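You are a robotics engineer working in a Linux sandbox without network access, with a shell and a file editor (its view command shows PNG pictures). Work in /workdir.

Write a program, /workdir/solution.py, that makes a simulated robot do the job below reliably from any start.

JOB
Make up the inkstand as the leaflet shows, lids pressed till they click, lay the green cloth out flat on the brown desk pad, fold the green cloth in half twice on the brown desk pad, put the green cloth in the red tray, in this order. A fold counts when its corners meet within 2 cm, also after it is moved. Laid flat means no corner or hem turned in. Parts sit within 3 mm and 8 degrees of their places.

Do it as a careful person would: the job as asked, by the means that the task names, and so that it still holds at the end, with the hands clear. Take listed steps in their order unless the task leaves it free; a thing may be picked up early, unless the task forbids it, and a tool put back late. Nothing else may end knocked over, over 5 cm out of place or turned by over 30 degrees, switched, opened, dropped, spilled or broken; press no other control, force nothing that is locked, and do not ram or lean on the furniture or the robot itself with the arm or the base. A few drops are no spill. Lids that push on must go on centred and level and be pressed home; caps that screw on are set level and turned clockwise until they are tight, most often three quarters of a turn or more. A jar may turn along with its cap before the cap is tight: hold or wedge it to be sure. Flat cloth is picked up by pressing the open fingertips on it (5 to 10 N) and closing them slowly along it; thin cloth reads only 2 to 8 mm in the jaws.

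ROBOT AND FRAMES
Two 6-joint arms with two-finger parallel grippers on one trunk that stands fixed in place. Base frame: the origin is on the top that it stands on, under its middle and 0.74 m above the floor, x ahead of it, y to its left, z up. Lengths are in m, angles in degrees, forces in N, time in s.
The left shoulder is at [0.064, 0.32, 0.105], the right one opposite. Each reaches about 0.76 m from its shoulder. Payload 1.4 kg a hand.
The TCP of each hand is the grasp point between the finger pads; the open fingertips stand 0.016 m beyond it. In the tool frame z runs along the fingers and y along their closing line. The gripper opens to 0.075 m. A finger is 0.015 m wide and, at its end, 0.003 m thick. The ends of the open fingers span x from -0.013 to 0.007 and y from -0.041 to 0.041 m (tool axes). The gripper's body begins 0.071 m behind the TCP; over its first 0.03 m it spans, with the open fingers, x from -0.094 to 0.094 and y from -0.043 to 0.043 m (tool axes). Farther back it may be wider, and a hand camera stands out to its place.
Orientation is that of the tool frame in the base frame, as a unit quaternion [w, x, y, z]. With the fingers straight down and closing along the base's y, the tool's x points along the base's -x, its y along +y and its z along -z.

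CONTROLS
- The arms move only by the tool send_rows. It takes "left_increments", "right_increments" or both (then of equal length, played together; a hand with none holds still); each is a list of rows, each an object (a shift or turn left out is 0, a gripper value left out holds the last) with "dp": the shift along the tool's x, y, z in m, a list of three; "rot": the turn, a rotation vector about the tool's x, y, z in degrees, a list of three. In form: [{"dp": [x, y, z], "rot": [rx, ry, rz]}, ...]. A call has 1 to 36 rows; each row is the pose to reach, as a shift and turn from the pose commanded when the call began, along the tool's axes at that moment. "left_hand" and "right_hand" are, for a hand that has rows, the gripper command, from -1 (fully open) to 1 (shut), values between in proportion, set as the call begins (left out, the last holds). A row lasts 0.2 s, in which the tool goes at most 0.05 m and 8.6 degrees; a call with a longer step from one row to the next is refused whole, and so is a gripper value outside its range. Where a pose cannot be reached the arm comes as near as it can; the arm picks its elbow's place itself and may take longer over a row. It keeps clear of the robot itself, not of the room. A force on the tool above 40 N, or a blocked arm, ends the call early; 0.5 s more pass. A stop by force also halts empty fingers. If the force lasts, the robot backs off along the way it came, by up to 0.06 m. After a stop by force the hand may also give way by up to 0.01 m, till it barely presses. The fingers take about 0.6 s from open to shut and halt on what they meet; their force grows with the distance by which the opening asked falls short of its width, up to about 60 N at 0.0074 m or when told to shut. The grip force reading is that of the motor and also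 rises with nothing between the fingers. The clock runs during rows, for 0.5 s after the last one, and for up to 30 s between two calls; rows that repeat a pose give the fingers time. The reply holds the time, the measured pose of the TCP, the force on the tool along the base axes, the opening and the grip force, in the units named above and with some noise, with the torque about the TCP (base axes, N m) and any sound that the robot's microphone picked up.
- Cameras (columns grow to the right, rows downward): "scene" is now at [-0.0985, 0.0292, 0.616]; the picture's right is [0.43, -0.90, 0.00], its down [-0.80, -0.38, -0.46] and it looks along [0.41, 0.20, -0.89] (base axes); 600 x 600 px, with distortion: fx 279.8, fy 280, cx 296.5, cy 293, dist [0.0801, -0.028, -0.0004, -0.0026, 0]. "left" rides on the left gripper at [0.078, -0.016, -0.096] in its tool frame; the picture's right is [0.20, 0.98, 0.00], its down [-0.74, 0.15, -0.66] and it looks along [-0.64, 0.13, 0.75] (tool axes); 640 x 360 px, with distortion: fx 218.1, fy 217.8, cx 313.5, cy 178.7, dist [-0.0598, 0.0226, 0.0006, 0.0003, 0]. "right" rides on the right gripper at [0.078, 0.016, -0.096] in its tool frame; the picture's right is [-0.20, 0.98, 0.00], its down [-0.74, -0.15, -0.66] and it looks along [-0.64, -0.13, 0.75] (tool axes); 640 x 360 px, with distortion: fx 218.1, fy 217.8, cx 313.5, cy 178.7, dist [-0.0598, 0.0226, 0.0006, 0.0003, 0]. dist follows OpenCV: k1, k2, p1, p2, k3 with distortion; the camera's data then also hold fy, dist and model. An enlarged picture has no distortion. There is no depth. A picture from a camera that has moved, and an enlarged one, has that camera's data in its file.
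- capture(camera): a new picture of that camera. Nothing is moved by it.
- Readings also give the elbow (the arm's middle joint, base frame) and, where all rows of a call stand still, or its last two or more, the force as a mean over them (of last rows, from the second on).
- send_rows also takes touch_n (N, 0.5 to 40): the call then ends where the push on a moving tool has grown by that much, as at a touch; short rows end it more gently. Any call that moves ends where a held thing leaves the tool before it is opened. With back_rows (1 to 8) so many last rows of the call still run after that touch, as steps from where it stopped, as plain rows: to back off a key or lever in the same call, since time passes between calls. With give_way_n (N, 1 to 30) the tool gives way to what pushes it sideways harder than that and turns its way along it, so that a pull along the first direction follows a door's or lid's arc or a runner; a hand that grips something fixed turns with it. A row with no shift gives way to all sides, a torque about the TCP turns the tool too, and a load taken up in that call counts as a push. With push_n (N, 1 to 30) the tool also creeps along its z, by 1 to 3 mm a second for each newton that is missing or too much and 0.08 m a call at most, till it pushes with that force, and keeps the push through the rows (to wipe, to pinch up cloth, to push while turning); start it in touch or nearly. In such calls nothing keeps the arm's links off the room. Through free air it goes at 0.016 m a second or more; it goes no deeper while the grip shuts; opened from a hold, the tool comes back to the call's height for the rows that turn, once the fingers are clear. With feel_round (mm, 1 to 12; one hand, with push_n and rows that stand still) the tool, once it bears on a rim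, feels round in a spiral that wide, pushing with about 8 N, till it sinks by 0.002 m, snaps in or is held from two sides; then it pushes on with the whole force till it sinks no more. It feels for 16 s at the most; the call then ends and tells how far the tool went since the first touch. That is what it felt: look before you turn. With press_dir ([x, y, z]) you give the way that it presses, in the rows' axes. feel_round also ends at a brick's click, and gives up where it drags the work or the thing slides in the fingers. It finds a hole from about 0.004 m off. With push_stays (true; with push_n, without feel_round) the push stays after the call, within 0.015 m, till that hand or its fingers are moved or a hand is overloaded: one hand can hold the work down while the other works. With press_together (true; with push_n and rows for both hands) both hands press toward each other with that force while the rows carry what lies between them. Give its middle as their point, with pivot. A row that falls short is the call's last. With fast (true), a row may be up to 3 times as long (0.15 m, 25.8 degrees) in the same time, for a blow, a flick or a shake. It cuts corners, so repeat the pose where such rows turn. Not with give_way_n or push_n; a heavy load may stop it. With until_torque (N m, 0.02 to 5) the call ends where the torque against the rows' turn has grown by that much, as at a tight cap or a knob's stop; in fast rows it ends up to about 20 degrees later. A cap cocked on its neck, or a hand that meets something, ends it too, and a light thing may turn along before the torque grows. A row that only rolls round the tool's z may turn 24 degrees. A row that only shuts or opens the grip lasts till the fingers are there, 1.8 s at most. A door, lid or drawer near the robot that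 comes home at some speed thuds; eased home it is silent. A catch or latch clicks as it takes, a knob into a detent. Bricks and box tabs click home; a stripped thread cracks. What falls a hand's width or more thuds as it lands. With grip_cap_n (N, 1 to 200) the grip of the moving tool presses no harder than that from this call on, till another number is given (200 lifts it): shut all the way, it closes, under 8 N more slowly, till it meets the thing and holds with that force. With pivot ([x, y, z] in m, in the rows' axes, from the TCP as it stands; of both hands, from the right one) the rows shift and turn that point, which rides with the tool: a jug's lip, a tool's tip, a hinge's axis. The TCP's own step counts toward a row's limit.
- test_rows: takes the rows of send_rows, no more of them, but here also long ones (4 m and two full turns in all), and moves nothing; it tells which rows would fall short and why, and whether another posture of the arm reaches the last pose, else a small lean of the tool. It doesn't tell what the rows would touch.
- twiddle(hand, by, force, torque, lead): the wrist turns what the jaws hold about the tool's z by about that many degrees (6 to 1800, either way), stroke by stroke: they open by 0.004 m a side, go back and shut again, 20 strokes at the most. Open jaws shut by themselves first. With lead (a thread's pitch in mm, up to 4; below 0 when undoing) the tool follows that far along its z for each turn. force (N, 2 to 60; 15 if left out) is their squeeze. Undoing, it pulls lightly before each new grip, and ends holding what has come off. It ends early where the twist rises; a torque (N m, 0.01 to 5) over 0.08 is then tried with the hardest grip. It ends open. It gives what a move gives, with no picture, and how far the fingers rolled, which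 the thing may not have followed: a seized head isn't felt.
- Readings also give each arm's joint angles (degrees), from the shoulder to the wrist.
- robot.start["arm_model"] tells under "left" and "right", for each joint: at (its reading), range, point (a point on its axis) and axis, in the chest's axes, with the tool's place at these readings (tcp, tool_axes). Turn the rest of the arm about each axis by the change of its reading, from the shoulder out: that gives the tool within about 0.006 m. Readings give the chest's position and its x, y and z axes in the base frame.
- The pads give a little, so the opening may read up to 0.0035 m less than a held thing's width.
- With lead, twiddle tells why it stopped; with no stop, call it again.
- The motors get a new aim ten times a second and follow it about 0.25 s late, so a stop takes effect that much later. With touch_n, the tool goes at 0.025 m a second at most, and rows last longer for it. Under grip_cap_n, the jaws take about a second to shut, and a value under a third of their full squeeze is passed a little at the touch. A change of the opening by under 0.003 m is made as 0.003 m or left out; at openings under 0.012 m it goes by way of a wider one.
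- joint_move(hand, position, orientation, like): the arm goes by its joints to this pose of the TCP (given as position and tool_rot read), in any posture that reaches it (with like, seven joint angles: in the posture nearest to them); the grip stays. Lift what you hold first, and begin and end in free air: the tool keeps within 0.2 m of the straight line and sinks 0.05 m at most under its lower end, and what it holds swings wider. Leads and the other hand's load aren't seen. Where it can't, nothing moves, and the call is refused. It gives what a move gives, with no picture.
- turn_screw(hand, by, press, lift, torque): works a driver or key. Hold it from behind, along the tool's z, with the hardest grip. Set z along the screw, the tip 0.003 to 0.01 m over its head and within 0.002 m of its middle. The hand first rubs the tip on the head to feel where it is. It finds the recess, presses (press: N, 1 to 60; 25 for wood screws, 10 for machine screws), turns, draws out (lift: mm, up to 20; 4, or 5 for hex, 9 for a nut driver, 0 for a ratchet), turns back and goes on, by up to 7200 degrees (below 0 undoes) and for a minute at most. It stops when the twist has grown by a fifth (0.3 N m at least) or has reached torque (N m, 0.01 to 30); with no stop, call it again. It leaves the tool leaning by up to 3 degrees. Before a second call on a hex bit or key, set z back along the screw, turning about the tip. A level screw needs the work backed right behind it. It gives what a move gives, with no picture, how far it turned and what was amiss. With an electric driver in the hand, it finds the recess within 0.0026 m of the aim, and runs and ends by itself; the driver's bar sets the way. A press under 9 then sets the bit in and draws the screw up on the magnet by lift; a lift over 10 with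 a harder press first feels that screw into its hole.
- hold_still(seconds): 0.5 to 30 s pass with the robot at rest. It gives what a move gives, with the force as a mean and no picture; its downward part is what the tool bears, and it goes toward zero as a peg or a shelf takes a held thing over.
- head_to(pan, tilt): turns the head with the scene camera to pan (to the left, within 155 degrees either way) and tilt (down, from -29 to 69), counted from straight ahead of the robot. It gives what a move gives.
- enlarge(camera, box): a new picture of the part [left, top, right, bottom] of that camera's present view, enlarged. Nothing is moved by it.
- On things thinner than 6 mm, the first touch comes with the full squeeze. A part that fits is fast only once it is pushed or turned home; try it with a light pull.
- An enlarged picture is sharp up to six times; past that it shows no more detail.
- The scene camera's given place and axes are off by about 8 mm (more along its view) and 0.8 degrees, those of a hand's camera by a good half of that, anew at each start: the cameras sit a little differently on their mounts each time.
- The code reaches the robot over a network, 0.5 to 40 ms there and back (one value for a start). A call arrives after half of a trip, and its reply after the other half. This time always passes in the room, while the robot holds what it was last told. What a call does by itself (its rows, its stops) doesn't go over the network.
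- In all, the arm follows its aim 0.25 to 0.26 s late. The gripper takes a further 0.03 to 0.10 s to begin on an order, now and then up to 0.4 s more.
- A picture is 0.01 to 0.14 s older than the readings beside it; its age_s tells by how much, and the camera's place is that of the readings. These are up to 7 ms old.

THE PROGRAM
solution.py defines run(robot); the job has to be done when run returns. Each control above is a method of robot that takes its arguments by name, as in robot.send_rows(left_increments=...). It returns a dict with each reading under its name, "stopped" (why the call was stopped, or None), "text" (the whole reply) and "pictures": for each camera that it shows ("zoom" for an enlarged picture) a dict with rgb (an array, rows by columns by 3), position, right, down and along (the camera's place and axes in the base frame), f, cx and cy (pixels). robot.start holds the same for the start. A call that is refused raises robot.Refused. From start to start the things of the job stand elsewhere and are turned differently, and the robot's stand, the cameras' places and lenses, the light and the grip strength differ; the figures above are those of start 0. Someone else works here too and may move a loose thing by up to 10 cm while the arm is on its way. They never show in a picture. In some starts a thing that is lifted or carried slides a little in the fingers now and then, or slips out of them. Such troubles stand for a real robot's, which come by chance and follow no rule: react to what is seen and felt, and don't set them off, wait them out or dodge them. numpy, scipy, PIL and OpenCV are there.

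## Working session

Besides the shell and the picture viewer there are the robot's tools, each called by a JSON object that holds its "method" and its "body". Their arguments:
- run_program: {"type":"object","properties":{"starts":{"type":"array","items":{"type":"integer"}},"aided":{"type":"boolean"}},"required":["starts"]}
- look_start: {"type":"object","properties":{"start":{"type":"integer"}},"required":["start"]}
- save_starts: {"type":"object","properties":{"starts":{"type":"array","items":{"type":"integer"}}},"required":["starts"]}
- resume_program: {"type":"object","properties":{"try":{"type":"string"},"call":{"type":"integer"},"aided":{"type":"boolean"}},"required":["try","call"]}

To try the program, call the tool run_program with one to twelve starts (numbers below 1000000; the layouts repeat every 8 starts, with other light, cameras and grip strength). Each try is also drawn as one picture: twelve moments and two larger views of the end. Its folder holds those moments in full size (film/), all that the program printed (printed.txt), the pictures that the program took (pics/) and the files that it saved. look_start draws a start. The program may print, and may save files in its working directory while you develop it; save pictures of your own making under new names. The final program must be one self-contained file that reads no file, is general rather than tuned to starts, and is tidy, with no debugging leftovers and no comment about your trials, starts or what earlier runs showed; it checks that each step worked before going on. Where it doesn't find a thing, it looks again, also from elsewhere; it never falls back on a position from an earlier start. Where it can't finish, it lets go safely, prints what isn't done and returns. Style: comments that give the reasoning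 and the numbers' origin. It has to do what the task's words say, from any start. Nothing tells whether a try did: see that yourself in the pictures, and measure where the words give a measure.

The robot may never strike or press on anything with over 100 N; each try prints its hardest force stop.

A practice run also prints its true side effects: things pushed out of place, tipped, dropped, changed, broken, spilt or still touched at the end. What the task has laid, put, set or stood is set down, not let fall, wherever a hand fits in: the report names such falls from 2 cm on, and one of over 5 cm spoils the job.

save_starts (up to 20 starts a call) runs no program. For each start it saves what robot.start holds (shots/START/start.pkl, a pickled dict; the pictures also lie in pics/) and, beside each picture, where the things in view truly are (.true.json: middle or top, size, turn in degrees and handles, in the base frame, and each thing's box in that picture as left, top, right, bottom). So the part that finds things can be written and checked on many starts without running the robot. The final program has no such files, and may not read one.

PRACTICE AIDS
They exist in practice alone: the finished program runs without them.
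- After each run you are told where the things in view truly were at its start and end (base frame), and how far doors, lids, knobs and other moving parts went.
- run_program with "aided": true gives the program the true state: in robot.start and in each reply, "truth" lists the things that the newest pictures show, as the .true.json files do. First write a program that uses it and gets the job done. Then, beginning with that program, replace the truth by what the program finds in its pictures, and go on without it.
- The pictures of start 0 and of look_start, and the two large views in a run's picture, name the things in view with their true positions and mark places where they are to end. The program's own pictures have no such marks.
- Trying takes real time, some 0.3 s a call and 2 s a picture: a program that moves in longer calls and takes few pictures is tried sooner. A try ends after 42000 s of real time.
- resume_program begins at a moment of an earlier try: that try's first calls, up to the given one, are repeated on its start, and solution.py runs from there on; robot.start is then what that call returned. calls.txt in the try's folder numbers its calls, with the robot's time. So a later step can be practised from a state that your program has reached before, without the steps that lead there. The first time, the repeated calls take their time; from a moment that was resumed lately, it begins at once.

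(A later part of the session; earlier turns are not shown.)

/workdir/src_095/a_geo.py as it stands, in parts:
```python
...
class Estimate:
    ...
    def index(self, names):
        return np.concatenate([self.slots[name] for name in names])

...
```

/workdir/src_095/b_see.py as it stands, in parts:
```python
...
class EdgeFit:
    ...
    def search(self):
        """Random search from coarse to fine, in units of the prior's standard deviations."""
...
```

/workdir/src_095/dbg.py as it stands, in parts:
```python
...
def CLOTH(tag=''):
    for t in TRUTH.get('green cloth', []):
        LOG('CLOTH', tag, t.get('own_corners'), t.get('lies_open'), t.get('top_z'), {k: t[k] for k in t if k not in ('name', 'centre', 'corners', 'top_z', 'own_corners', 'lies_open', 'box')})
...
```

```bash
cd /workdir && cat tools/fold1.py && python3 tools/fold1.py 088 095 && python3 tools/fold2.py 095 && python3 tools/fold2.py 088; cat tools/lib.py; ls runs | tail -30 | tr '\n' ' '
```

```text
import sys, re, glob, numpy as np
f = lambda v: '(%3d,%3d)' % tuple(np.round(v))
fs=[]
for d in sorted(sum((glob.glob('/workdir/runs/%s*' % a) for a in sys.argv[1:]), [])):
    for seg in open(d + '/log.txt').read().split('MARK flat')[1:]:
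        seg = seg.split('MARK')[0]
        if 'oblong' not in seg: continue
        C = re.findall(r'CLOTH (.*?) (\[\[.*\]\])', seg)
        g = lambda t: np.array(eval([c for n, c in C if t in n][-1])) * 1000
        half, dn, end, held = g('half'), g('down'), g(' p '), g('held'); o = np.argsort(half[:, 2]); lo, hi = [sorted(k, key=lambda i: half[i, 1]) for k in (o[:2], o[2:])]
        seen = np.array(re.search(r'half \[(.*)\]', seg)[1].split(), float).reshape(2, 2) * 1000; ld = re.search(r'lead (\[.*\]|\S+) (\S+) \((\S+), (\S+)\)', seg)
        print(d[-2:], 'lead', (1000 * np.array(ld[1].strip('[]').split(), float)).round(), 'heldx', f(held[hi, 0] - 445), 'seen-true x', f(seen[:, 0] - half[lo, 0]), 'y', f(seen[:, 1] - half[lo, 1]), 'turn %2.0f' % -np.degrees(np.arctan2(*(seen[1] - seen[0]))),
              'lowmov x', f((end - half)[lo, 0]), 'down x', f(dn[hi, 0] - half[lo, 0]), 'fall x', f((end - dn)[hi, 0]), 'END x', f(end[hi, 0] - end[lo, 0]), 'y', f(end[hi, 1] - end[lo, 1]), re.search(r'oblong (.*) blunt', seg)[1])
        fs += [glob.glob(d + '/d%03d_*' % int([n for n, c in C if t in n][-1].split()[0]))[0] for t in ('held', 'half', ' p ')]
print(' '.join(fs), file=open('/tmp/fs', 'w'))
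37 lead [6.] heldx ( -6, -2) seen-true x ( 38, 21) y (-21, -6) turn -0 lowmov x ( 37, -1) down x (  7, 17) fall x ( 22,  6) END x ( -8, 24) y (-21, -1) off [ 9.  0. 16. -0.]
37 lead [11.] heldx ( 10, -9) seen-true x (  3, -1) y (  4, -4) turn -0 lowmov x ( 11,  0) down x ( -5,-19) fall x (  7, 11) END x ( -9, -8) y ( -2,  6) off [ 9. -1.  2. -0.]
39 lead [16.] heldx (  9, 10) seen-true x (  3,  3) y (  4,  6) turn  2 lowmov x (  4,  1) down x ( -9,  0) fall x (  8,  4) END x ( -5,  3) y ( -6,  3) off [ 8. -1.  5.  4.]
41 lead [15.] heldx ( 11, 10) seen-true x (  3, -6) y ( -3, -2) turn  3 lowmov x ( 11, -1) down x ( -1, -4) fall x (  8,  6) END x ( -4,  3) y ( -3, -5) off [10.  2.  2. -0.]
42 lead [9.] heldx ( -4,  5) seen-true x ( -3,  0) y (  1,  1) turn  5 lowmov x ( 12,  2) down x (-20,  0) fall x ( 19,  3) END x (-13,  1) y ( -5, -2) off [10.  1.  3. -3.]
43 lead [13.] heldx ( 14,  6) seen-true x ( -1,  7) y (  5,  6) turn  5 lowmov x (  0,  4) down x ( -8,  4) fall x (  4,  2) END x ( -4,  2) y ( -3,  4) off [11.  2.  2. -1.]
44 lead [16.] heldx (  9,  8) seen-true x ( 10,  0) y (  1,  1) turn  2 lowmov x (  6,  0) down x ( -3,-11) fall x (  8,  9) END x ( -1, -2) y ( -3,  8) off [11.  2.  3. -1.]
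45 lead [11.] heldx ( 11, -9) seen-true x ( -7, -8) y (  6,  1) turn  0 lowmov x ( 12,  5) down x ( -7,-20) fall x (  9, 16) END x (-10, -9) y (  1,  7) off [ 7.  0.  7. -2.]
47 lead [12.] heldx (  6,  6) seen-true x (-20,  4) y ( -8,  1) turn -3 lowmov x ( -1, 13) down x (-28,  3) fall x ( 10,  3) END x (-17, -7) y ( -2, -1) off [ 9.  2.  0. -1.]
38 lead [10.] heldx (  0, 10) seen-true x ( -5, -1) y (  2,  5) turn  1 lowmov x (  2,  6) down x (-18,  5) fall x (  8,  4) END x (-12,  3) y ( -4,  2) off [10. -1.  3.  3.]
40 lead [13.] heldx ( 17,  6) seen-true x ( -1,  1) y (  1, -1) turn  3 lowmov x (  7,  8) down x ( -1,  2) fall x (  5,  2) END x ( -3, -4) y ( -3, -1) off [12.  3.  0.  0.]
42 lead [14.] heldx (  1,  4) seen-true x (  8, -3) y (  5, -3) turn  2 lowmov x (  3,  1) down x (-17, -9) fall x (  2,  6) END x (-18, -4) y ( 16, -2) off [9. 1. 6. 1.]
45 lead [11.] heldx (  9, -5) seen-true x ( -5, -9) y (  3,  1) turn  0 lowmov x (  1,  2) down x ( -5,-12) fall x (  7,  8) END x (  1, -6) y (  0,  4) off [ 6.  3.  2. -0.]
47 lead [7.] heldx ( -3,  5) seen-true x ( -6, -3) y (  0, -2) turn  3 lowmov x (  7,  0) down x (-16,  0) fall x ( 14,  2) END x ( -9,  2) y ( -6,  4) off [10.  3.  6.  0.]
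49 lead [7.] heldx ( -2, -7) seen-true x ( -4,-10) y (  3,  2) turn  4 lowmov x (  8, 10) down x (-15, -2) fall x ( 13,  0) END x (-10,-12) y (  1,  0) off [12.  3.  3. -3.]
51 lead [12.] heldx ( -2,  5) seen-true x (  3,  3) y (  6,  4) turn  3 lowmov x (  9,  7) down x (-19,  1) fall x ( 16,  3) END x (-12, -3) y ( -9, -3) off [10.  1.  6. -0.]
52 lead [10.] heldx (  5, -6) seen-true x ( 14, -3) y ( -2, -6) turn  5 lowmov x ( 39, 16) down x (  6,-25) fall x (  6, 11) END x (-27,-30) y ( -7, -3) off [ 9. 15.  2. 16.]
53 lead [8.] heldx ( -6,  4) seen-true x ( -7, -6) y ( 10,  1) turn -3 lowmov x ( -1,  2) down x (-19, -2) fall x ( 11,  4) END x ( -7,  0) y (  8,  2) off [ 7. -1. 11.  3.]
38 lead 13 span 104 beside 24 25 held (456, 54,26) seen-true ( -2, -3) turn 1 low moved ( -1, -2) top at down ( 10,  6,28) end (  1,  0, 3) off [ 1. -5.  6. -7.] blunt [3. 6. 2. 2.] ragged 5
40 lead 15 span 105 beside 24 24 held (464, 56,24) seen-true ( -1,  1) turn 2 low moved ( -2,  0) top at down (  8, 10,32) end (  1,  5,14) off [3. 6. 7. 5.] blunt [4. 2. 2. 2.] ragged 2
42 lead 11 span 104 beside 25 24 held (454, 57,28) seen-true ( -8,-10) turn 1 low moved (  0, -1) top at down (  0,  2,37) end ( -6, -7, 8) off [-1.  5.  8.  3.] blunt [2. 2. 2. 3.] ragged 2
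45 lead 12 span 105 beside 25 24 held (456, 53,26) seen-true ( -6,  2) turn 2 low moved (  1, -1) top at down (  6,  6,30) end (  1,  0, 2) off [ 2. -0.  4.  8.] blunt [3. 3. 1. 3.] ragged 2
47 lead 10 span 108 beside 23 23 held (458, 57,22) seen-true (  0, -3) turn 2 low moved ( -1, -1) top at down (  4,  7,28) end (  0,  6,11) off [ 4.  2.  4. -1.] blunt [3. 8. 2. 1.] ragged 7
51 lead 12 span 106 beside 24 24 held (460, 54,25) seen-true ( 11,  0) turn 4 low moved ( -6,  8) top at down (  8,  4,26) end ( -8, 10, 0) off [11. 16.  9.  6.] blunt [ 5. 18.  2.  7.] ragged 12
52 lead 15 span 121 beside 24 24 held (310, 45,18) seen-true ( -4,-59) turn 8 low moved ( -9, -9) top at down ( -8,-53,14) end (-10,-56, 4) off [24.  6. 19. 13.] blunt [10.  8.  3.  1.] ragged 9
37 lead  7 span 104 beside 24 25 held (454, 58,24) seen-true (  1, -8) turn 1 low moved (  0, -2) top at down (  4,  3,30) end (  0, -2, 6) off [1. 5. 6. 5.] blunt [1. 2. 1. 3.] ragged 2
39 lead  4 span 106 beside 25 24 held (446, 51,26) seen-true (  2, -1) turn -1 low moved ( -1, -1) top at down ( 12,  6,30) end ( -6, -2, 7) off [0. 4. 5. 8.] blunt [7. 1. 3. 1.] ragged 5
41 lead 11 span 105 beside 25 23 held (460, 52,26) seen-true ( -5, -2) turn -0 low moved ( -2, -1) top at down (  5,  6,30) end (  0, -1, 0) off [1. 7. 7. 6.] blunt [1. 2. 2. 3.] ragged 2
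42 lead 14 span 102 beside 25 25 held (456, 50,26) seen-true (  1, -8) turn 1 low moved ( -3,  4) top at down ( 12,  2,30) end (  0,  2,-2) off [ 6. 14.  6.  4.] blunt [ 5. 11.  2.  3.] ragged 8
43 lead 11 span 103 beside 25 25 held (456, 56,26) seen-true (  2,  6) turn -0 low moved (  0, -1) top at down (  6,  8,30) end (  0,  0, 2) off [2. 7. 6. 4.] blunt [2. 2. 2. 2.] ragged 2
44 lead 14 span 104 beside 25 25 held (454, 51,28) seen-true (  6,  0) turn 3 low moved (  0,  0) top at down ( 10,  9,30) end (  2, -1, 2) off [1. 3. 7. 7.] blunt [5. 6. 2. 3.] ragged 4
45 lead  4 span 101 beside 25 25 held (444, 51,20) seen-true ( -6, -3) turn -2 low moved ( -8,  6) top at down ( 14,  8,32) end (  6,  7,20) off [5. 8. 5. 3.] blunt [4. 8. 3. 3.] ragged 6
47 lead  7 span 104 beside 25 25 held (454, 56,23) seen-true (  4, -9) turn 3 low moved (-13,  0) top at down ( 12,  0,20) end (-10,  8, 8) off [20.  7.  4.  2.] blunt [14. 12.  2.  0.] ragged 12
import glob, os, pickle, json, sys
os.makedirs('/tmp/w', exist_ok=True); os.chdir('/tmp/w')
for f in sorted(glob.glob('/workdir/src/[a-y]_*.py')) + ['/workdir/src/dbg.py']:
    exec(compile(open(f).read(), f, 'exec'))
def loadpic(path):
    d = json.load(open(path[:-4] + '.json')); d['rgb'] = np.array(Image.open(path).convert('RGB')); return d
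class Fake:
    Refused = Exception
    def __init__(s, start): s.start = start
def offline(mark):
    d = pickle.load(open('/workdir/runs/' + mark, 'rb')); rig = Rig(Fake(d['start'])); m = rig.model
    m.slots, m.x, m.prior, m.sd, m.cov = d['model']; rig.head.__dict__ = d['head']
    for a, s in zip((rig.left, rig.right), d['arms']):
        a.aim, a.opening, a.mount, a.lens.__dict__ = s; a.read = a.aim
    return rig, d['extra']
def show(ims, cols, name='m'):
    h = max(i.shape[0] for i in ims); w = max(i.shape[1] for i in ims); rows = -(-len(ims) // cols)
    W = np.zeros((h * rows, w * cols, 3), np.uint8)
    for k, i in enumerate(ims):
        i = np.clip(i, 0, 255); i = np.dstack([i] * 3) if i.ndim == 2 else i
        W[k // cols * h:k // cols * h + i.shape[0], k % cols * w:k % cols * w + i.shape[1]] = i
    Image.fromarray(W).save('/workdir/pics/%s.png' % name)
def replayed(run, mark, back=0):
    """rig + Patch from the last head zoom taken before the mark"""
    rig, _ = offline('%s/mark_%s.pkl' % (run, mark)); d = pickle.load(open('/workdir/runs/%s/mark_%s.pkl' % (run, mark), 'rb')); rig.__dict__.update(d['more'])
    return rig, d
def patch_from(rig, path, z=0.002):
    rig.look = lambda *a: rig.adopt(View(loadpic(path)))
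    return Patch(rig, z)
def patch_jpg(f):
    im = np.zeros(CLOTH_PLAN.xy.shape[:2] + (3,), np.float32); im[...] = (170, 120, 80)
    im[::-1, ::-1][30:480, 70:620] = np.array(Image.open(f))
    marks = grown((im[..., 2] > im[..., 1] + 15) | (im[..., 1] > 175), 2)
    rgb = cv2.inpaint(im.astype(np.uint8), marks.astype(np.uint8), 2, cv2.INPAINT_TELEA).astype(np.float32)
    m = ndimage.binary_opening(rgb[..., 1] > 1.03 * rgb[..., 0] + 2, iterations=1); m = ndimage.binary_fill_holes(ndimage.binary_closing(largest(m, m), iterations=2))
    P = Patch.__new__(Patch); P.trace(m, rgb[..., 1]); P.rgb = rgb; return P
class Ghost:
    """kinematic stand-in for the robot"""
    Refused = Exception
    def __init__(s, rig): s.rig, s.start, s.t, s.least = rig, rig.robot.start, 0, 9; s.pose = {a.side: a.aim for a in rig.arms}
    def reply(s):
        r = dict(text='', stopped=None)
        for k, (p, R) in s.pose.items():
            r[k + '_position'], r[k + '_tool_rot'], r[k + '_width'], r[k + '_ft_force'], r[k + '_finger_force'] = p, np.roll(Rotation.from_matrix(R).as_quat(), 1), 0.002, [0, 0, 0], 5
        return r
    def hold_still(s, **k): return s.reply()
    def send_rows(s, **kw):
        start = dict(s.pose); n = max(len(kw.get(k + '_increments', [])) for k in start); s.t += 0.5 + 0.2 * n
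        for i in range(n):
            for k, (p, R) in start.items():
                if k + '_increments' in kw: r = kw[k + '_increments'][i]; s.pose[k] = (p + R @ r['dp'], R @ turn(r['rot']))
            P = [Posture(a, a.truly(s.pose[a.side])) for a in s.rig.arms]
            v = np.r_[P[0].room, P[1].room, P[0].apart(P[1])]
            if v.min() < s.least:
                import traceback; s.least = v.min(); s.where = ([x.name for x in traceback.extract_stack()][2:-2], i, n, int(v.argmin()))
        return s.reply()
def ghostly(run):
    global SHOWP, SEE, HANDS, SAVE
    rig, d = replayed(run, 'cal'); rig.robot = Ghost(rig); rig.look = lambda *a: None
    SHOWP = SEE = SAVE = lambda *a: None; HANDS = lambda rig: np.zeros((2, 2))
    return rig
087_start26 088_start36 088_start37 088_start38 088_start39 088_start40 088_start41 088_start42 088_start43 088_start44 088_start45 088_start46 088_start47 089_start26 090_start26 091_start26 092_start26 093_start26 095_start36 095_start38 095_start40 095_start42 095_start45 095_start47 095_start48 095_start49 095_start50 095_start51 095_start52 095_start53 
```

```bash
cd /workdir && python3 - <<'E'
import re,glob,numpy as np
f = lambda v: '(%3d,%3d)' % tuple(np.round(v))
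for d in sorted(glob.glob('runs/095*')):
    for seg in open(d + '/log.txt').read().split('MARK flat')[1:]:
        seg = seg.split('MARK')[0]
        if 'oblong' not in seg: continue
        C = re.findall(r'CLOTH (.*?) (\[\[.*\]\])', seg)
        g = lambda t: np.array(eval([c for n, c in C if t in n][-1])) * 1000
        half, ag, dn, end = g('half'), g('again'), g('down'), g(' p '); o = np.argsort(half[:, 2]); lo, hi = [sorted(k, key=lambda i: half[i, 1]) for k in (o[:2], o[2:])]
        seen = np.array(re.search(r'again \[(.*)\]', seg)[1].split(), float).reshape(2, 2) * 1000
        print(d[-2:], 'low x', f(half[lo,0]), 'creep1', f((ag-half)[lo,0]), 'creep2', f((dn-ag)[lo,0]), 'creep3', f((end-dn)[lo,0]), 'seen-true', f(seen[:,0]-ag[lo,0]), 'top end - seen', f(end[hi,0]-seen[:,0]), 'top z', f(end[hi,2]), 'low z', f(half[lo,2]), f(end[lo,2]))
E
ls runs/095_start38 | tail -40 | tr '\n' ' '; ls runs/095_start38/pics | tail -60 | grep png | tr '\n' ' '
```

```text
38 low x (403,393) creep1 (  0,  1) creep2 (  2,  5) creep3 (  0,  0) seen-true ( -7, -3) top end - seen ( -3, 11) top z ( 19, 10) low z (  4, 10) (  5,  8)
40 low x (397,378) creep1 (  0,  1) creep2 (  5,  7) creep3 (  2,  0) seen-true ( -1,  0) top end - seen (  5,  3) top z (  3,  3) low z (  4,  2) (  1,  2)
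42 low x (386,384) creep1 (  1,  0) creep2 (  2,  0) creep3 (  0,  1) seen-true ( -1, -4) top end - seen (-15,  0) top z (  2,  9) low z (  1,  1) (  1,  1)
45 low x (401,403) creep1 (  0,  1) creep2 (  0,  1) creep3 (  1,  0) seen-true ( -6, -7) top end - seen (  8,  2) top z (  2,  9) low z (  3,  1) (  1,  1)
47 low x (412,395) creep1 (  0,  0) creep2 (  6,  1) creep3 (  1, -1) seen-true ( -4, -4) top end - seen (  2,  6) top z (  9,  6) low z (  1,  4) (  1,  3)
49 low x (404,390) creep1 (  0, -1) creep2 (  8, 10) creep3 (  0,  1) seen-true ( -9, -3) top end - seen (  7,  2) top z ( 10,  6) low z (  7,  1) (  7,  1)
51 low x (406,390) creep1 (  0,  1) creep2 (  8,  6) creep3 (  1,  0) seen-true (  5,  5) top end - seen ( -8, -2) top z ( 12,  2) low z (  1,  1) (  1,  1)
52 low x (401,394) creep1 (  9, -1) creep2 ( 29, 17) creep3 (  1,  0) seen-true (  4, -5) top end - seen ( -1, -8) top z ( 12,  2) low z ( 20,  1) ( 13,  1)
53 low x (382,397) creep1 ( -1,  0) creep2 (  0,  1) creep3 (  0,  1) seen-true ( -4, -4) top end - seen ( -2,  6) top z ( 13,  9) low z (  1,  2) (  1,  1)
d036_p.jpg d037_second.jpg d038_flat.jpg d039_p.jpg d040_p.jpg d041_scoop.jpg d042_held.jpg d043_half.jpg d044_again.jpg d045_p.jpg d046_p.jpg d047_p.jpg d048_scoop.jpg d049_held.jpg d050_half.jpg d051_p.jpg d052_p.jpg d053_p.jpg d054_scoop.jpg d055_tray.jpg d056_end.jpg film film.png log.txt mark_cal.pkl mark_flat4.pkl mark_ink.pkl mark_spread228.pkl mark_spread239.pkl mark_spread269.pkl mark_spread283.pkl mark_spread319.pkl mark_spread351.pkl mark_spread395.pkl mark_spread410.pkl mark_square4.pkl mark_turned4.pkl pics printed.txt solution.py 546_zoom.png 547_zoom.png 549_zoom.png 550_zoom.png 555_zoom.png 556_zoom.png 557_scene.png 558_zoom.png 560_scene.png 561_zoom.png 563_scene.png 564_zoom.png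 566_scene.png 572_scene.png 573_zoom.png 587_scene.png 588_zoom.png 602_scene.png 603_zoom.png 607_zoom.png 608_zoom.png 610_zoom.png 611_zoom.png 616_zoom.png 617_zoom.png 619_scene.png 621_scene.png 622_scene.png 629_scene.png 630_zoom.png 
```

```bash
cd /workdir && grep -nE "CLOTH (4[5-7]|5[1-6]) " runs/095_start38/log.txt | cut -c1-200; grep -nE "MARK (turned|square)|SPREAD" runs/095_start{38,42,47,51}/log.txt | cut -c1-200; cat tools/mont.py
```

```text
167:[465 804s] CLOTH 45 p area 0.52 [[0.393, 0.054, 0.019], [0.402, 0.363, 0.01], [0.399, 0.361, 0.008], [0.405, 0.058, 0.005]] 0.51 0.019 {}
171:[480 838s] CLOTH 46 p area 0.51 [[0.095, 0.096, 0.009], [0.406, 0.094, 0.009], [0.407, 0.099, 0.007], [0.101, 0.088, 0.005]] 0.5 0.019 {}
174:[495 868s] CLOTH 47 p area 0.50 [[0.151, 0.054, 0.007], [0.463, 0.046, 0.003], [0.463, 0.051, 0.001], [0.155, 0.047, 0.005]] 0.51 0.015 {}
183:[526 913s] CLOTH 51 p area 0.25 [[0.241, 0.053, 0.005], [0.249, 0.049, 0.011], [0.241, 0.054, 0.006], [0.245, 0.045, 0.002]] 0.24 0.028 {}
188:[541 945s] CLOTH 52 p area 0.25 [[0.391, 0.083, 0.001], [0.397, 0.094, 0.002], [0.391, 0.079, 0.001], [0.398, 0.086, 0.001]] 0.23 0.025 {}
191:[556 975s] CLOTH 53 p area 0.25 [[0.466, 0.078, -0.003], [0.471, 0.088, -0.003], [0.467, 0.072, -0.004], [0.471, 0.082, -0.011]] 0.24 0.024 {}
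196:[583 1018s] CLOTH 56 end area 0.24 [[0.335, -0.228, 0.006], [0.345, -0.215, 0.007], [0.335, -0.234, 0.006], [0.346, -0.225, 0.006]] 0.26 0.027 {}
runs/095_start38/log.txt:170:[476 831s] MARK turned4
runs/095_start38/log.txt:184:[526 913s] SPREAD fold2 11 [[-3, 3, -1], [5, -1, 5], [-3, 4, 0], [1, -5, -4]] [0.244 0.05  0.006] 0.028
runs/095_start38/log.txt:187:[537 939s] MARK square4
runs/095_start38/log.txt:197:[583 1018s] SPREAD end 21 [[-5, -3, 0], [5, 11, 1], [-5, -9, 0], [6, 1, 0]] [ 0.34  -0.226  0.006] 0.027
runs/095_start42/log.txt:314:[1034 1851s] MARK turned4
runs/095_start42/log.txt:328:[1084 1934s] SPREAD fold2 24 [[-3, -4, -4], [10, 12, -4], [-5, -5, -5], [-3, -2, 12]] [0.246 0.054 0.006] 0.023
runs/095_start42/log.txt:331:[1095 1959s] MARK square4
runs/095_start47/log.txt:279:[819 1463s] MARK turned3
runs/095_start47/log.txt:293:[869 1547s] SPREAD fold2 21 [[-4, 0, -5], [9, 3, 9], [-8, 4, 2], [2, -7, -8]] [0.243 0.045 0.008] 0.025
runs/095_start47/log.txt:296:[880 1574s] MARK square3
runs/095_start47/log.txt:306:[926 1653s] SPREAD end 24 [[-1, -8, 0], [-5, 16, 1], [1, -7, 1], [5, -2, -1]] [ 0.398 -0.2    0.008] 0.03
runs/095_start51/log.txt:148:[417 696s] MARK turned4
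runs/095_start51/log.txt:162:[467 778s] SPREAD fold2 30 [[-8, 12, 1], [10, -12, -3], [-3, 2, 3], [3, -1, -2]] [0.236 0.054 0.004] 0.022
import sys
from PIL import Image, ImageDraw
# usage: mont.py out cols scale files...
out,cols,scale=sys.argv[1],int(sys.argv[2]),float(sys.argv[3])
ims=[Image.open(f).convert('RGB') for f in sys.argv[4:]]
ims=[i.resize((int(i.width*scale),int(i.height*scale)),Image.LANCZOS) for i in ims]
w=max(i.width for i in ims);h=max(i.height for i in ims)
rows=(len(ims)+cols-1)//cols
W=Image.new('RGB',(w*cols,h*rows))
for k,i in enumerate(ims):
    ImageDraw.Draw(i).text((3,3),sys.argv[4+k].split('/')[-1],fill=(255,0,255))
    W.paste(i,((k%cols)*w,(k//cols)*h))
W.save(out)
```

```bash
cd /workdir && cat > /tmp/v1.py <<'E'
import glob,re,sys,numpy as np
from PIL import Image
ims=[]
for d,calls in (('095_start38',(465,480,526,541,583)),('095_start47',None),('095_start42',None)):
    log=open('/workdir/runs/%s/log.txt'%d).read()
    seg=log.split('MARK flat')[-1]
    C=re.findall(r'\[(\d+) \d+s\] CLOTH \d+ (\w+) area (\S+)',seg)
    k=[i for i,c in enumerate(C) if c[1]=='again'][0]
    print(d,C[k:])
    for c in (C[k+1],C[k+2]):
        fs=sorted(glob.glob('/workdir/runs/%s/pics/*_zoom.png'%d),key=lambda f:abs(int(f.split('/')[-1].split('_')[0])-int(c[0])-0.3))
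        im=np.array(Image.open(fs[0]).convert('RGB')).astype(float); print(fs[0])
        g=im[...,1]; m=(g>1.1*im[...,0]); lo,hi=np.percentile(g[m],[0.5,99.5])
        ims.append(np.clip((g-lo*0.8)/(hi*1.1-lo*0.8),0,1)*255)
W=np.vstack([np.hstack(ims[0::2]),np.hstack(ims[1::2])]); Image.fromarray(W.astype(np.uint8)).save('/workdir/pics/m.png')
E
python3 /tmp/v1.py
```

```text
095_start38 [('456', 'again', '0.56'), ('465', 'p', '0.52'), ('480', 'p', '0.51'), ('495', 'p', '0.50'), ('511', 'held', '0.50'), ('517', 'half', '0.25'), ('526', 'p', '0.25'), ('541', 'p', '0.25'), ('556', 'p', '0.25'), ('583', 'end', '0.24')]
/workdir/runs/095_start38/pics/464_zoom.png
/workdir/runs/095_start38/pics/479_zoom.png
095_start47 [('798', 'again', '0.56'), ('807', 'p', '0.52'), ('823', 'p', '0.52'), ('838', 'p', '0.51'), ('854', 'held', '0.51'), ('860', 'half', '0.25'), ('869', 'p', '0.26'), ('884', 'p', '0.25'), ('899', 'p', '0.25'), ('926', 'end', '0.24')]
/workdir/runs/095_start47/pics/805_zoom.png
/workdir/runs/095_start47/pics/827_zoom.png
095_start42 [('1013', 'again', '0.56'), ('1022', 'p', '0.52'), ('1038', 'p', '0.52'), ('1053', 'p', '0.51'), ('1069', 'held', '0.51'), ('1075', 'half', '0.26'), ('1084', 'p', '0.27'), ('1099', 'p', '0.27'), ('1114', 'p', '0.26')]
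/workdir/runs/095_start42/pics/1023_zoom.png
/workdir/runs/095_start42/pics/1038_zoom.png
```

View /workdir/pics/m.png

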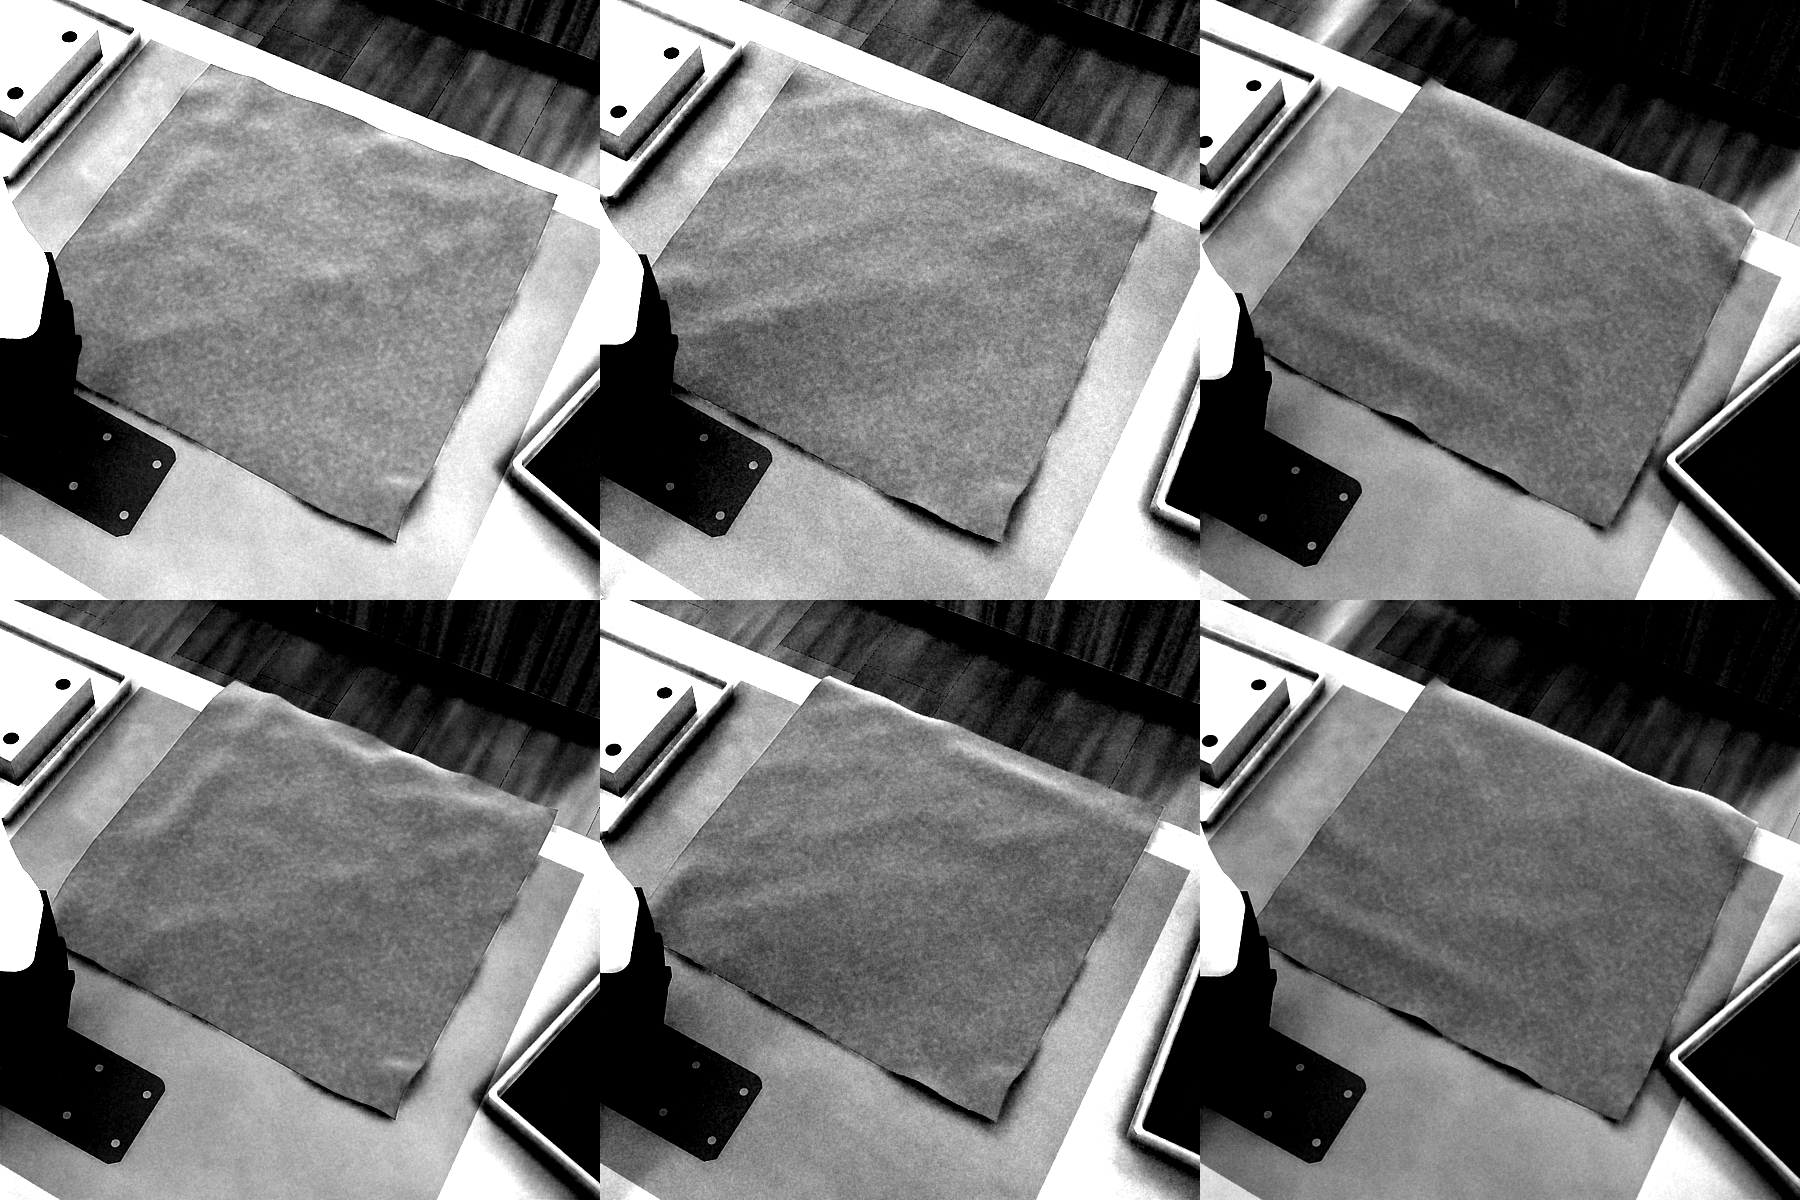

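```bash
cd /workdir && cat > /tmp/v1.py <<'E'
import glob,re,sys,numpy as np
from PIL import Image
ims=[]
for d in ('095_start38','095_start47','095_start42'):
    log=open('/workdir/runs/%s/log.txt'%d).read()
    seg=log.split('MARK flat')[-1]
    C=re.findall(r'\[(\d+) (\d+)s\] CLOTH \d+ (\w+) area (\S+)',seg)
    k=[i for i,c in enumerate(C) if c[2]=='again'][0]
    L=[l.split() for l in open('/workdir/runs/%s/calls.txt'%d) if l.strip()]
    Z=sorted(glob.glob('/workdir/runs/%s/pics/*_zoom.png'%d),key=lambda f:int(f.split('/')[-1].split('_')[0]))
    E=[int(re.match(r'\D*(\d+)',' '.join(l))[1]) for l in L if 'enlarge' in ' '.join(l)]
    print(len(Z),len(E))
    for c in (C[k+1],C[k+2]):
        f=Z[E.index(int(c[0]))]
        im=np.array(Image.open(f).convert('RGB')).astype(float); print(f)
        g=im[...,1]; m=(g>1.1*im[...,0]); lo,hi=np.percentile(g[m],[0.5,99.5])
        ims.append(np.clip((g-lo*0.8)/(hi*1.1-lo*0.8),0,1)*255)
W=np.vstack([np.hstack(ims[0::2])[100:500],np.hstack(ims[1::2])]); Image.fromarray(W.astype(np.uint8)).save('/workdir/pics/m.png')
E
python3 /tmp/v1.py
```

```text
67 67
/workdir/runs/095_start38/pics/512_zoom.png
/workdir/runs/095_start38/pics/527_zoom.png
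96 96
/workdir/runs/095_start47/pics/860_zoom.png
/workdir/runs/095_start47/pics/876_zoom.png
132 132
/workdir/runs/095_start42/pics/1071_zoom.png
/workdir/runs/095_start42/pics/1087_zoom.png
```

View /workdir/pics/m.png

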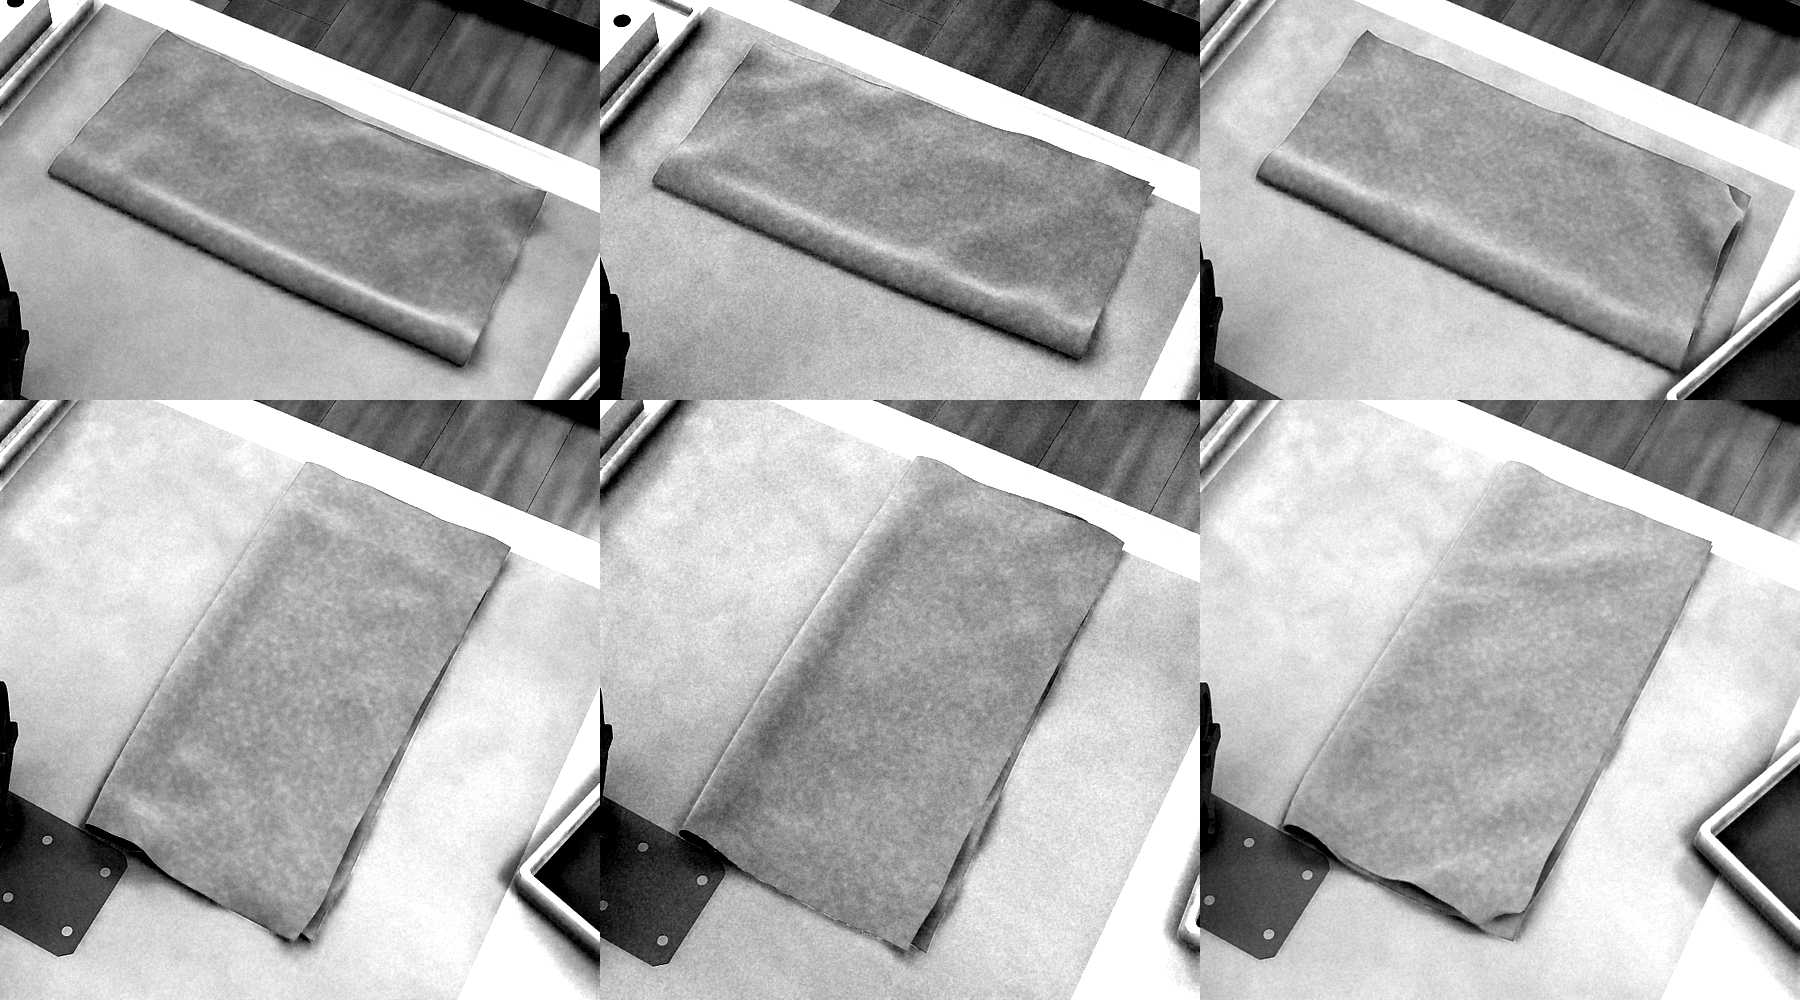

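```bash
cd /workdir && python3 - <<'E'
import re,glob,numpy as np
rows=[]; fs=[]
for d in sorted(glob.glob('runs/095*')+glob.glob('runs/088*')):
    log=open(d+'/log.txt').read()
    for seg in log.split('MARK flat')[1:]:
        seg=seg.split('MARK')[0]
        C = re.findall(r'CLOTH (\d+) (\w+) area \S+ (\[\[.*\]\])', seg)
        k=[i for i,c in enumerate(C) if c[1]=='held']
        if not k: continue
        a,b=(np.array(eval(C[i][2]))*1000 for i in (k[0]-1,k[0]))
        far=sorted(np.argsort(a[:,0])[2:],key=lambda i:a[i,1]); br=float(re.findall(r'pad \[.*\] (\S+)',log)[-1])*1000
        print(d[5:], 'brink %.0f'%br, ' | '.join('x%3.0f z%3.0f -> x%3.0f dy%3.0f z%3.0f'%(a[i,0]-445,a[i,2],b[i,0]-445,b[i,1]-a[i,1],b[i,2]) for i in far), re.findall(r'scoop (.*)',seg)[-1], int(C[k[0]][0])-1)
E
python3 tools/mont.py pics/m.png 2 1 runs/095_start38/d041_scoop.jpg $(ls runs/095_start47/d*_scoop.jpg | tail -3 | head -1) $(ls runs/095_start42/d*_scoop.jpg | tail -2 | head -1) $(ls runs/095_start40/d*_scoop.jpg | tail -3 | head -1)
```

```text
088_start37 brink 447 x 17 z -2 -> x -6 dy  5 z 10 | x 15 z -1 -> x -2 dy-10 z 32 [0.0015, 0.0015] under 0.025 [[(0.0015, 56.0), (0.0015, 56.3)]] 52
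088_start37 brink 447 x 18 z -5 -> x 10 dy  5 z 26 | x 10 z  5 -> x -9 dy-10 z 33 [0.0015, 0.0015] under 0.025 [[(0.0015, 55.8), (0.0015, 55.8)]] 74
088_start38 brink 441 x  6 z-13 -> x  7 dy 10 z 12 | x  9 z  5 -> x -4 dy -9 z 29 [0.0017, 0.0017] under 0.025 [[(0.0017, 52.8), (0.0017, 52.6)]] 56
088_start39 brink 445 x 16 z -1 -> x  9 dy  6 z 24 | x 19 z -6 -> x 10 dy -9 z 30 [0.0014, 0.0017] under 0.025 [[(0.0014, 51.4), (0.0017, 52.2)]] 63
088_start41 brink 441 x 14 z -1 -> x 11 dy  7 z 24 | x 19 z -9 -> x 10 dy -8 z 29 [0.0016, 0.0018] under 0.025 [[(0.0016, 53.0), (0.0018, 52.6)]] 38
088_start42 brink 445 x 14 z  4 -> x -4 dy  6 z 27 | x 16 z -5 -> x  5 dy -9 z 31 [0.0016, 0.0016] under 0.025 [[(0.0016, 54.0), (0.0016, 54.0)]] 50
088_start43 brink 449 x 18 z -4 -> x 14 dy  8 z 25 | x 17 z -6 -> x  6 dy-10 z 32 [0.0015, 0.0018] under 0.025 [[(0.0015, 53.1), (0.0018, 53.1)]] 41
088_start44 brink 449 x 15 z -3 -> x  9 dy  5 z 21 | x 22 z-12 -> x  8 dy-11 z 37 [0.0017, 0.0017] under 0.025 [[(0.0017, 58.0), (0.0017, 57.9)]] 41
088_start45 brink 440 x 17 z -4 -> x 11 dy  6 z 26 | x 15 z -1 -> x -9 dy-11 z 31 [0.0015, 0.0015] under 0.025 [[(0.0015, 55.9), (0.0015, 56.2)]] 99
088_start47 brink 444 x 16 z -3 -> x  6 dy  5 z 22 | x 15 z -2 -> x  6 dy -7 z 29 [0.0016, 0.0016] under 0.025 [[(0.0016, 51.6), (0.0016, 52.0)]] 47
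095_start38 brink 441 x 12 z  5 -> x  0 dy  5 z 23 | x 17 z -4 -> x 10 dy -9 z 27 [0.0013, 0.0017] 41
095_start40 brink 446 x 19 z-14 -> x 17 dy  4 z 23 | x 15 z -4 -> x  6 dy -9 z 27 [0.0016, 0.0016] 71
095_start42 brink 445 x  7 z-15 -> x  1 dy 12 z 15 | x 16 z  0 -> x  4 dy -9 z 31 [0.0016, 0.0018] 98
095_start45 brink 440 x 15 z -5 -> x  9 dy  4 z 24 | x 16 z -1 -> x -5 dy-10 z 33 [0.0015, 0.0015] 43
095_start47 brink 444 x 13 z  1 -> x -8 dy  3 z 14 | x 11 z -2 -> x  1 dy-10 z 29 [0.0016, 0.0016] 57
095_start47 brink 444 x 11 z  5 -> x -3 dy  7 z 23 | x 12 z -4 -> x  5 dy -9 z 29 [0.0016, 0.0016] 72
095_start49 brink 440 x  9 z  5 -> x  1 dy  5 z 23 | x 18 z -5 -> x  6 dy -8 z 30 [0.0015, 0.0019] 72
095_start49 brink 440 x 12 z  3 -> x -2 dy  5 z 25 | x 11 z  3 -> x -7 dy -7 z 30 [0.0015, 0.0019] 87
095_start51 brink 452 x 14 z  4 -> x -2 dy  6 z 26 | x 17 z -6 -> x  5 dy-10 z 29 [0.0017, 0.0017] 36
095_start52 brink 445 x 13 z  3 -> x  5 dy  4 z 21 | x 18 z -5 -> x -6 dy-13 z 34 [0.0015, 0.0017] 55
095_start53 brink 442 x 10 z  8 -> x -6 dy  5 z 20 | x 14 z  1 -> x  4 dy -8 z 29 [0.0017, 0.0014] 104
```

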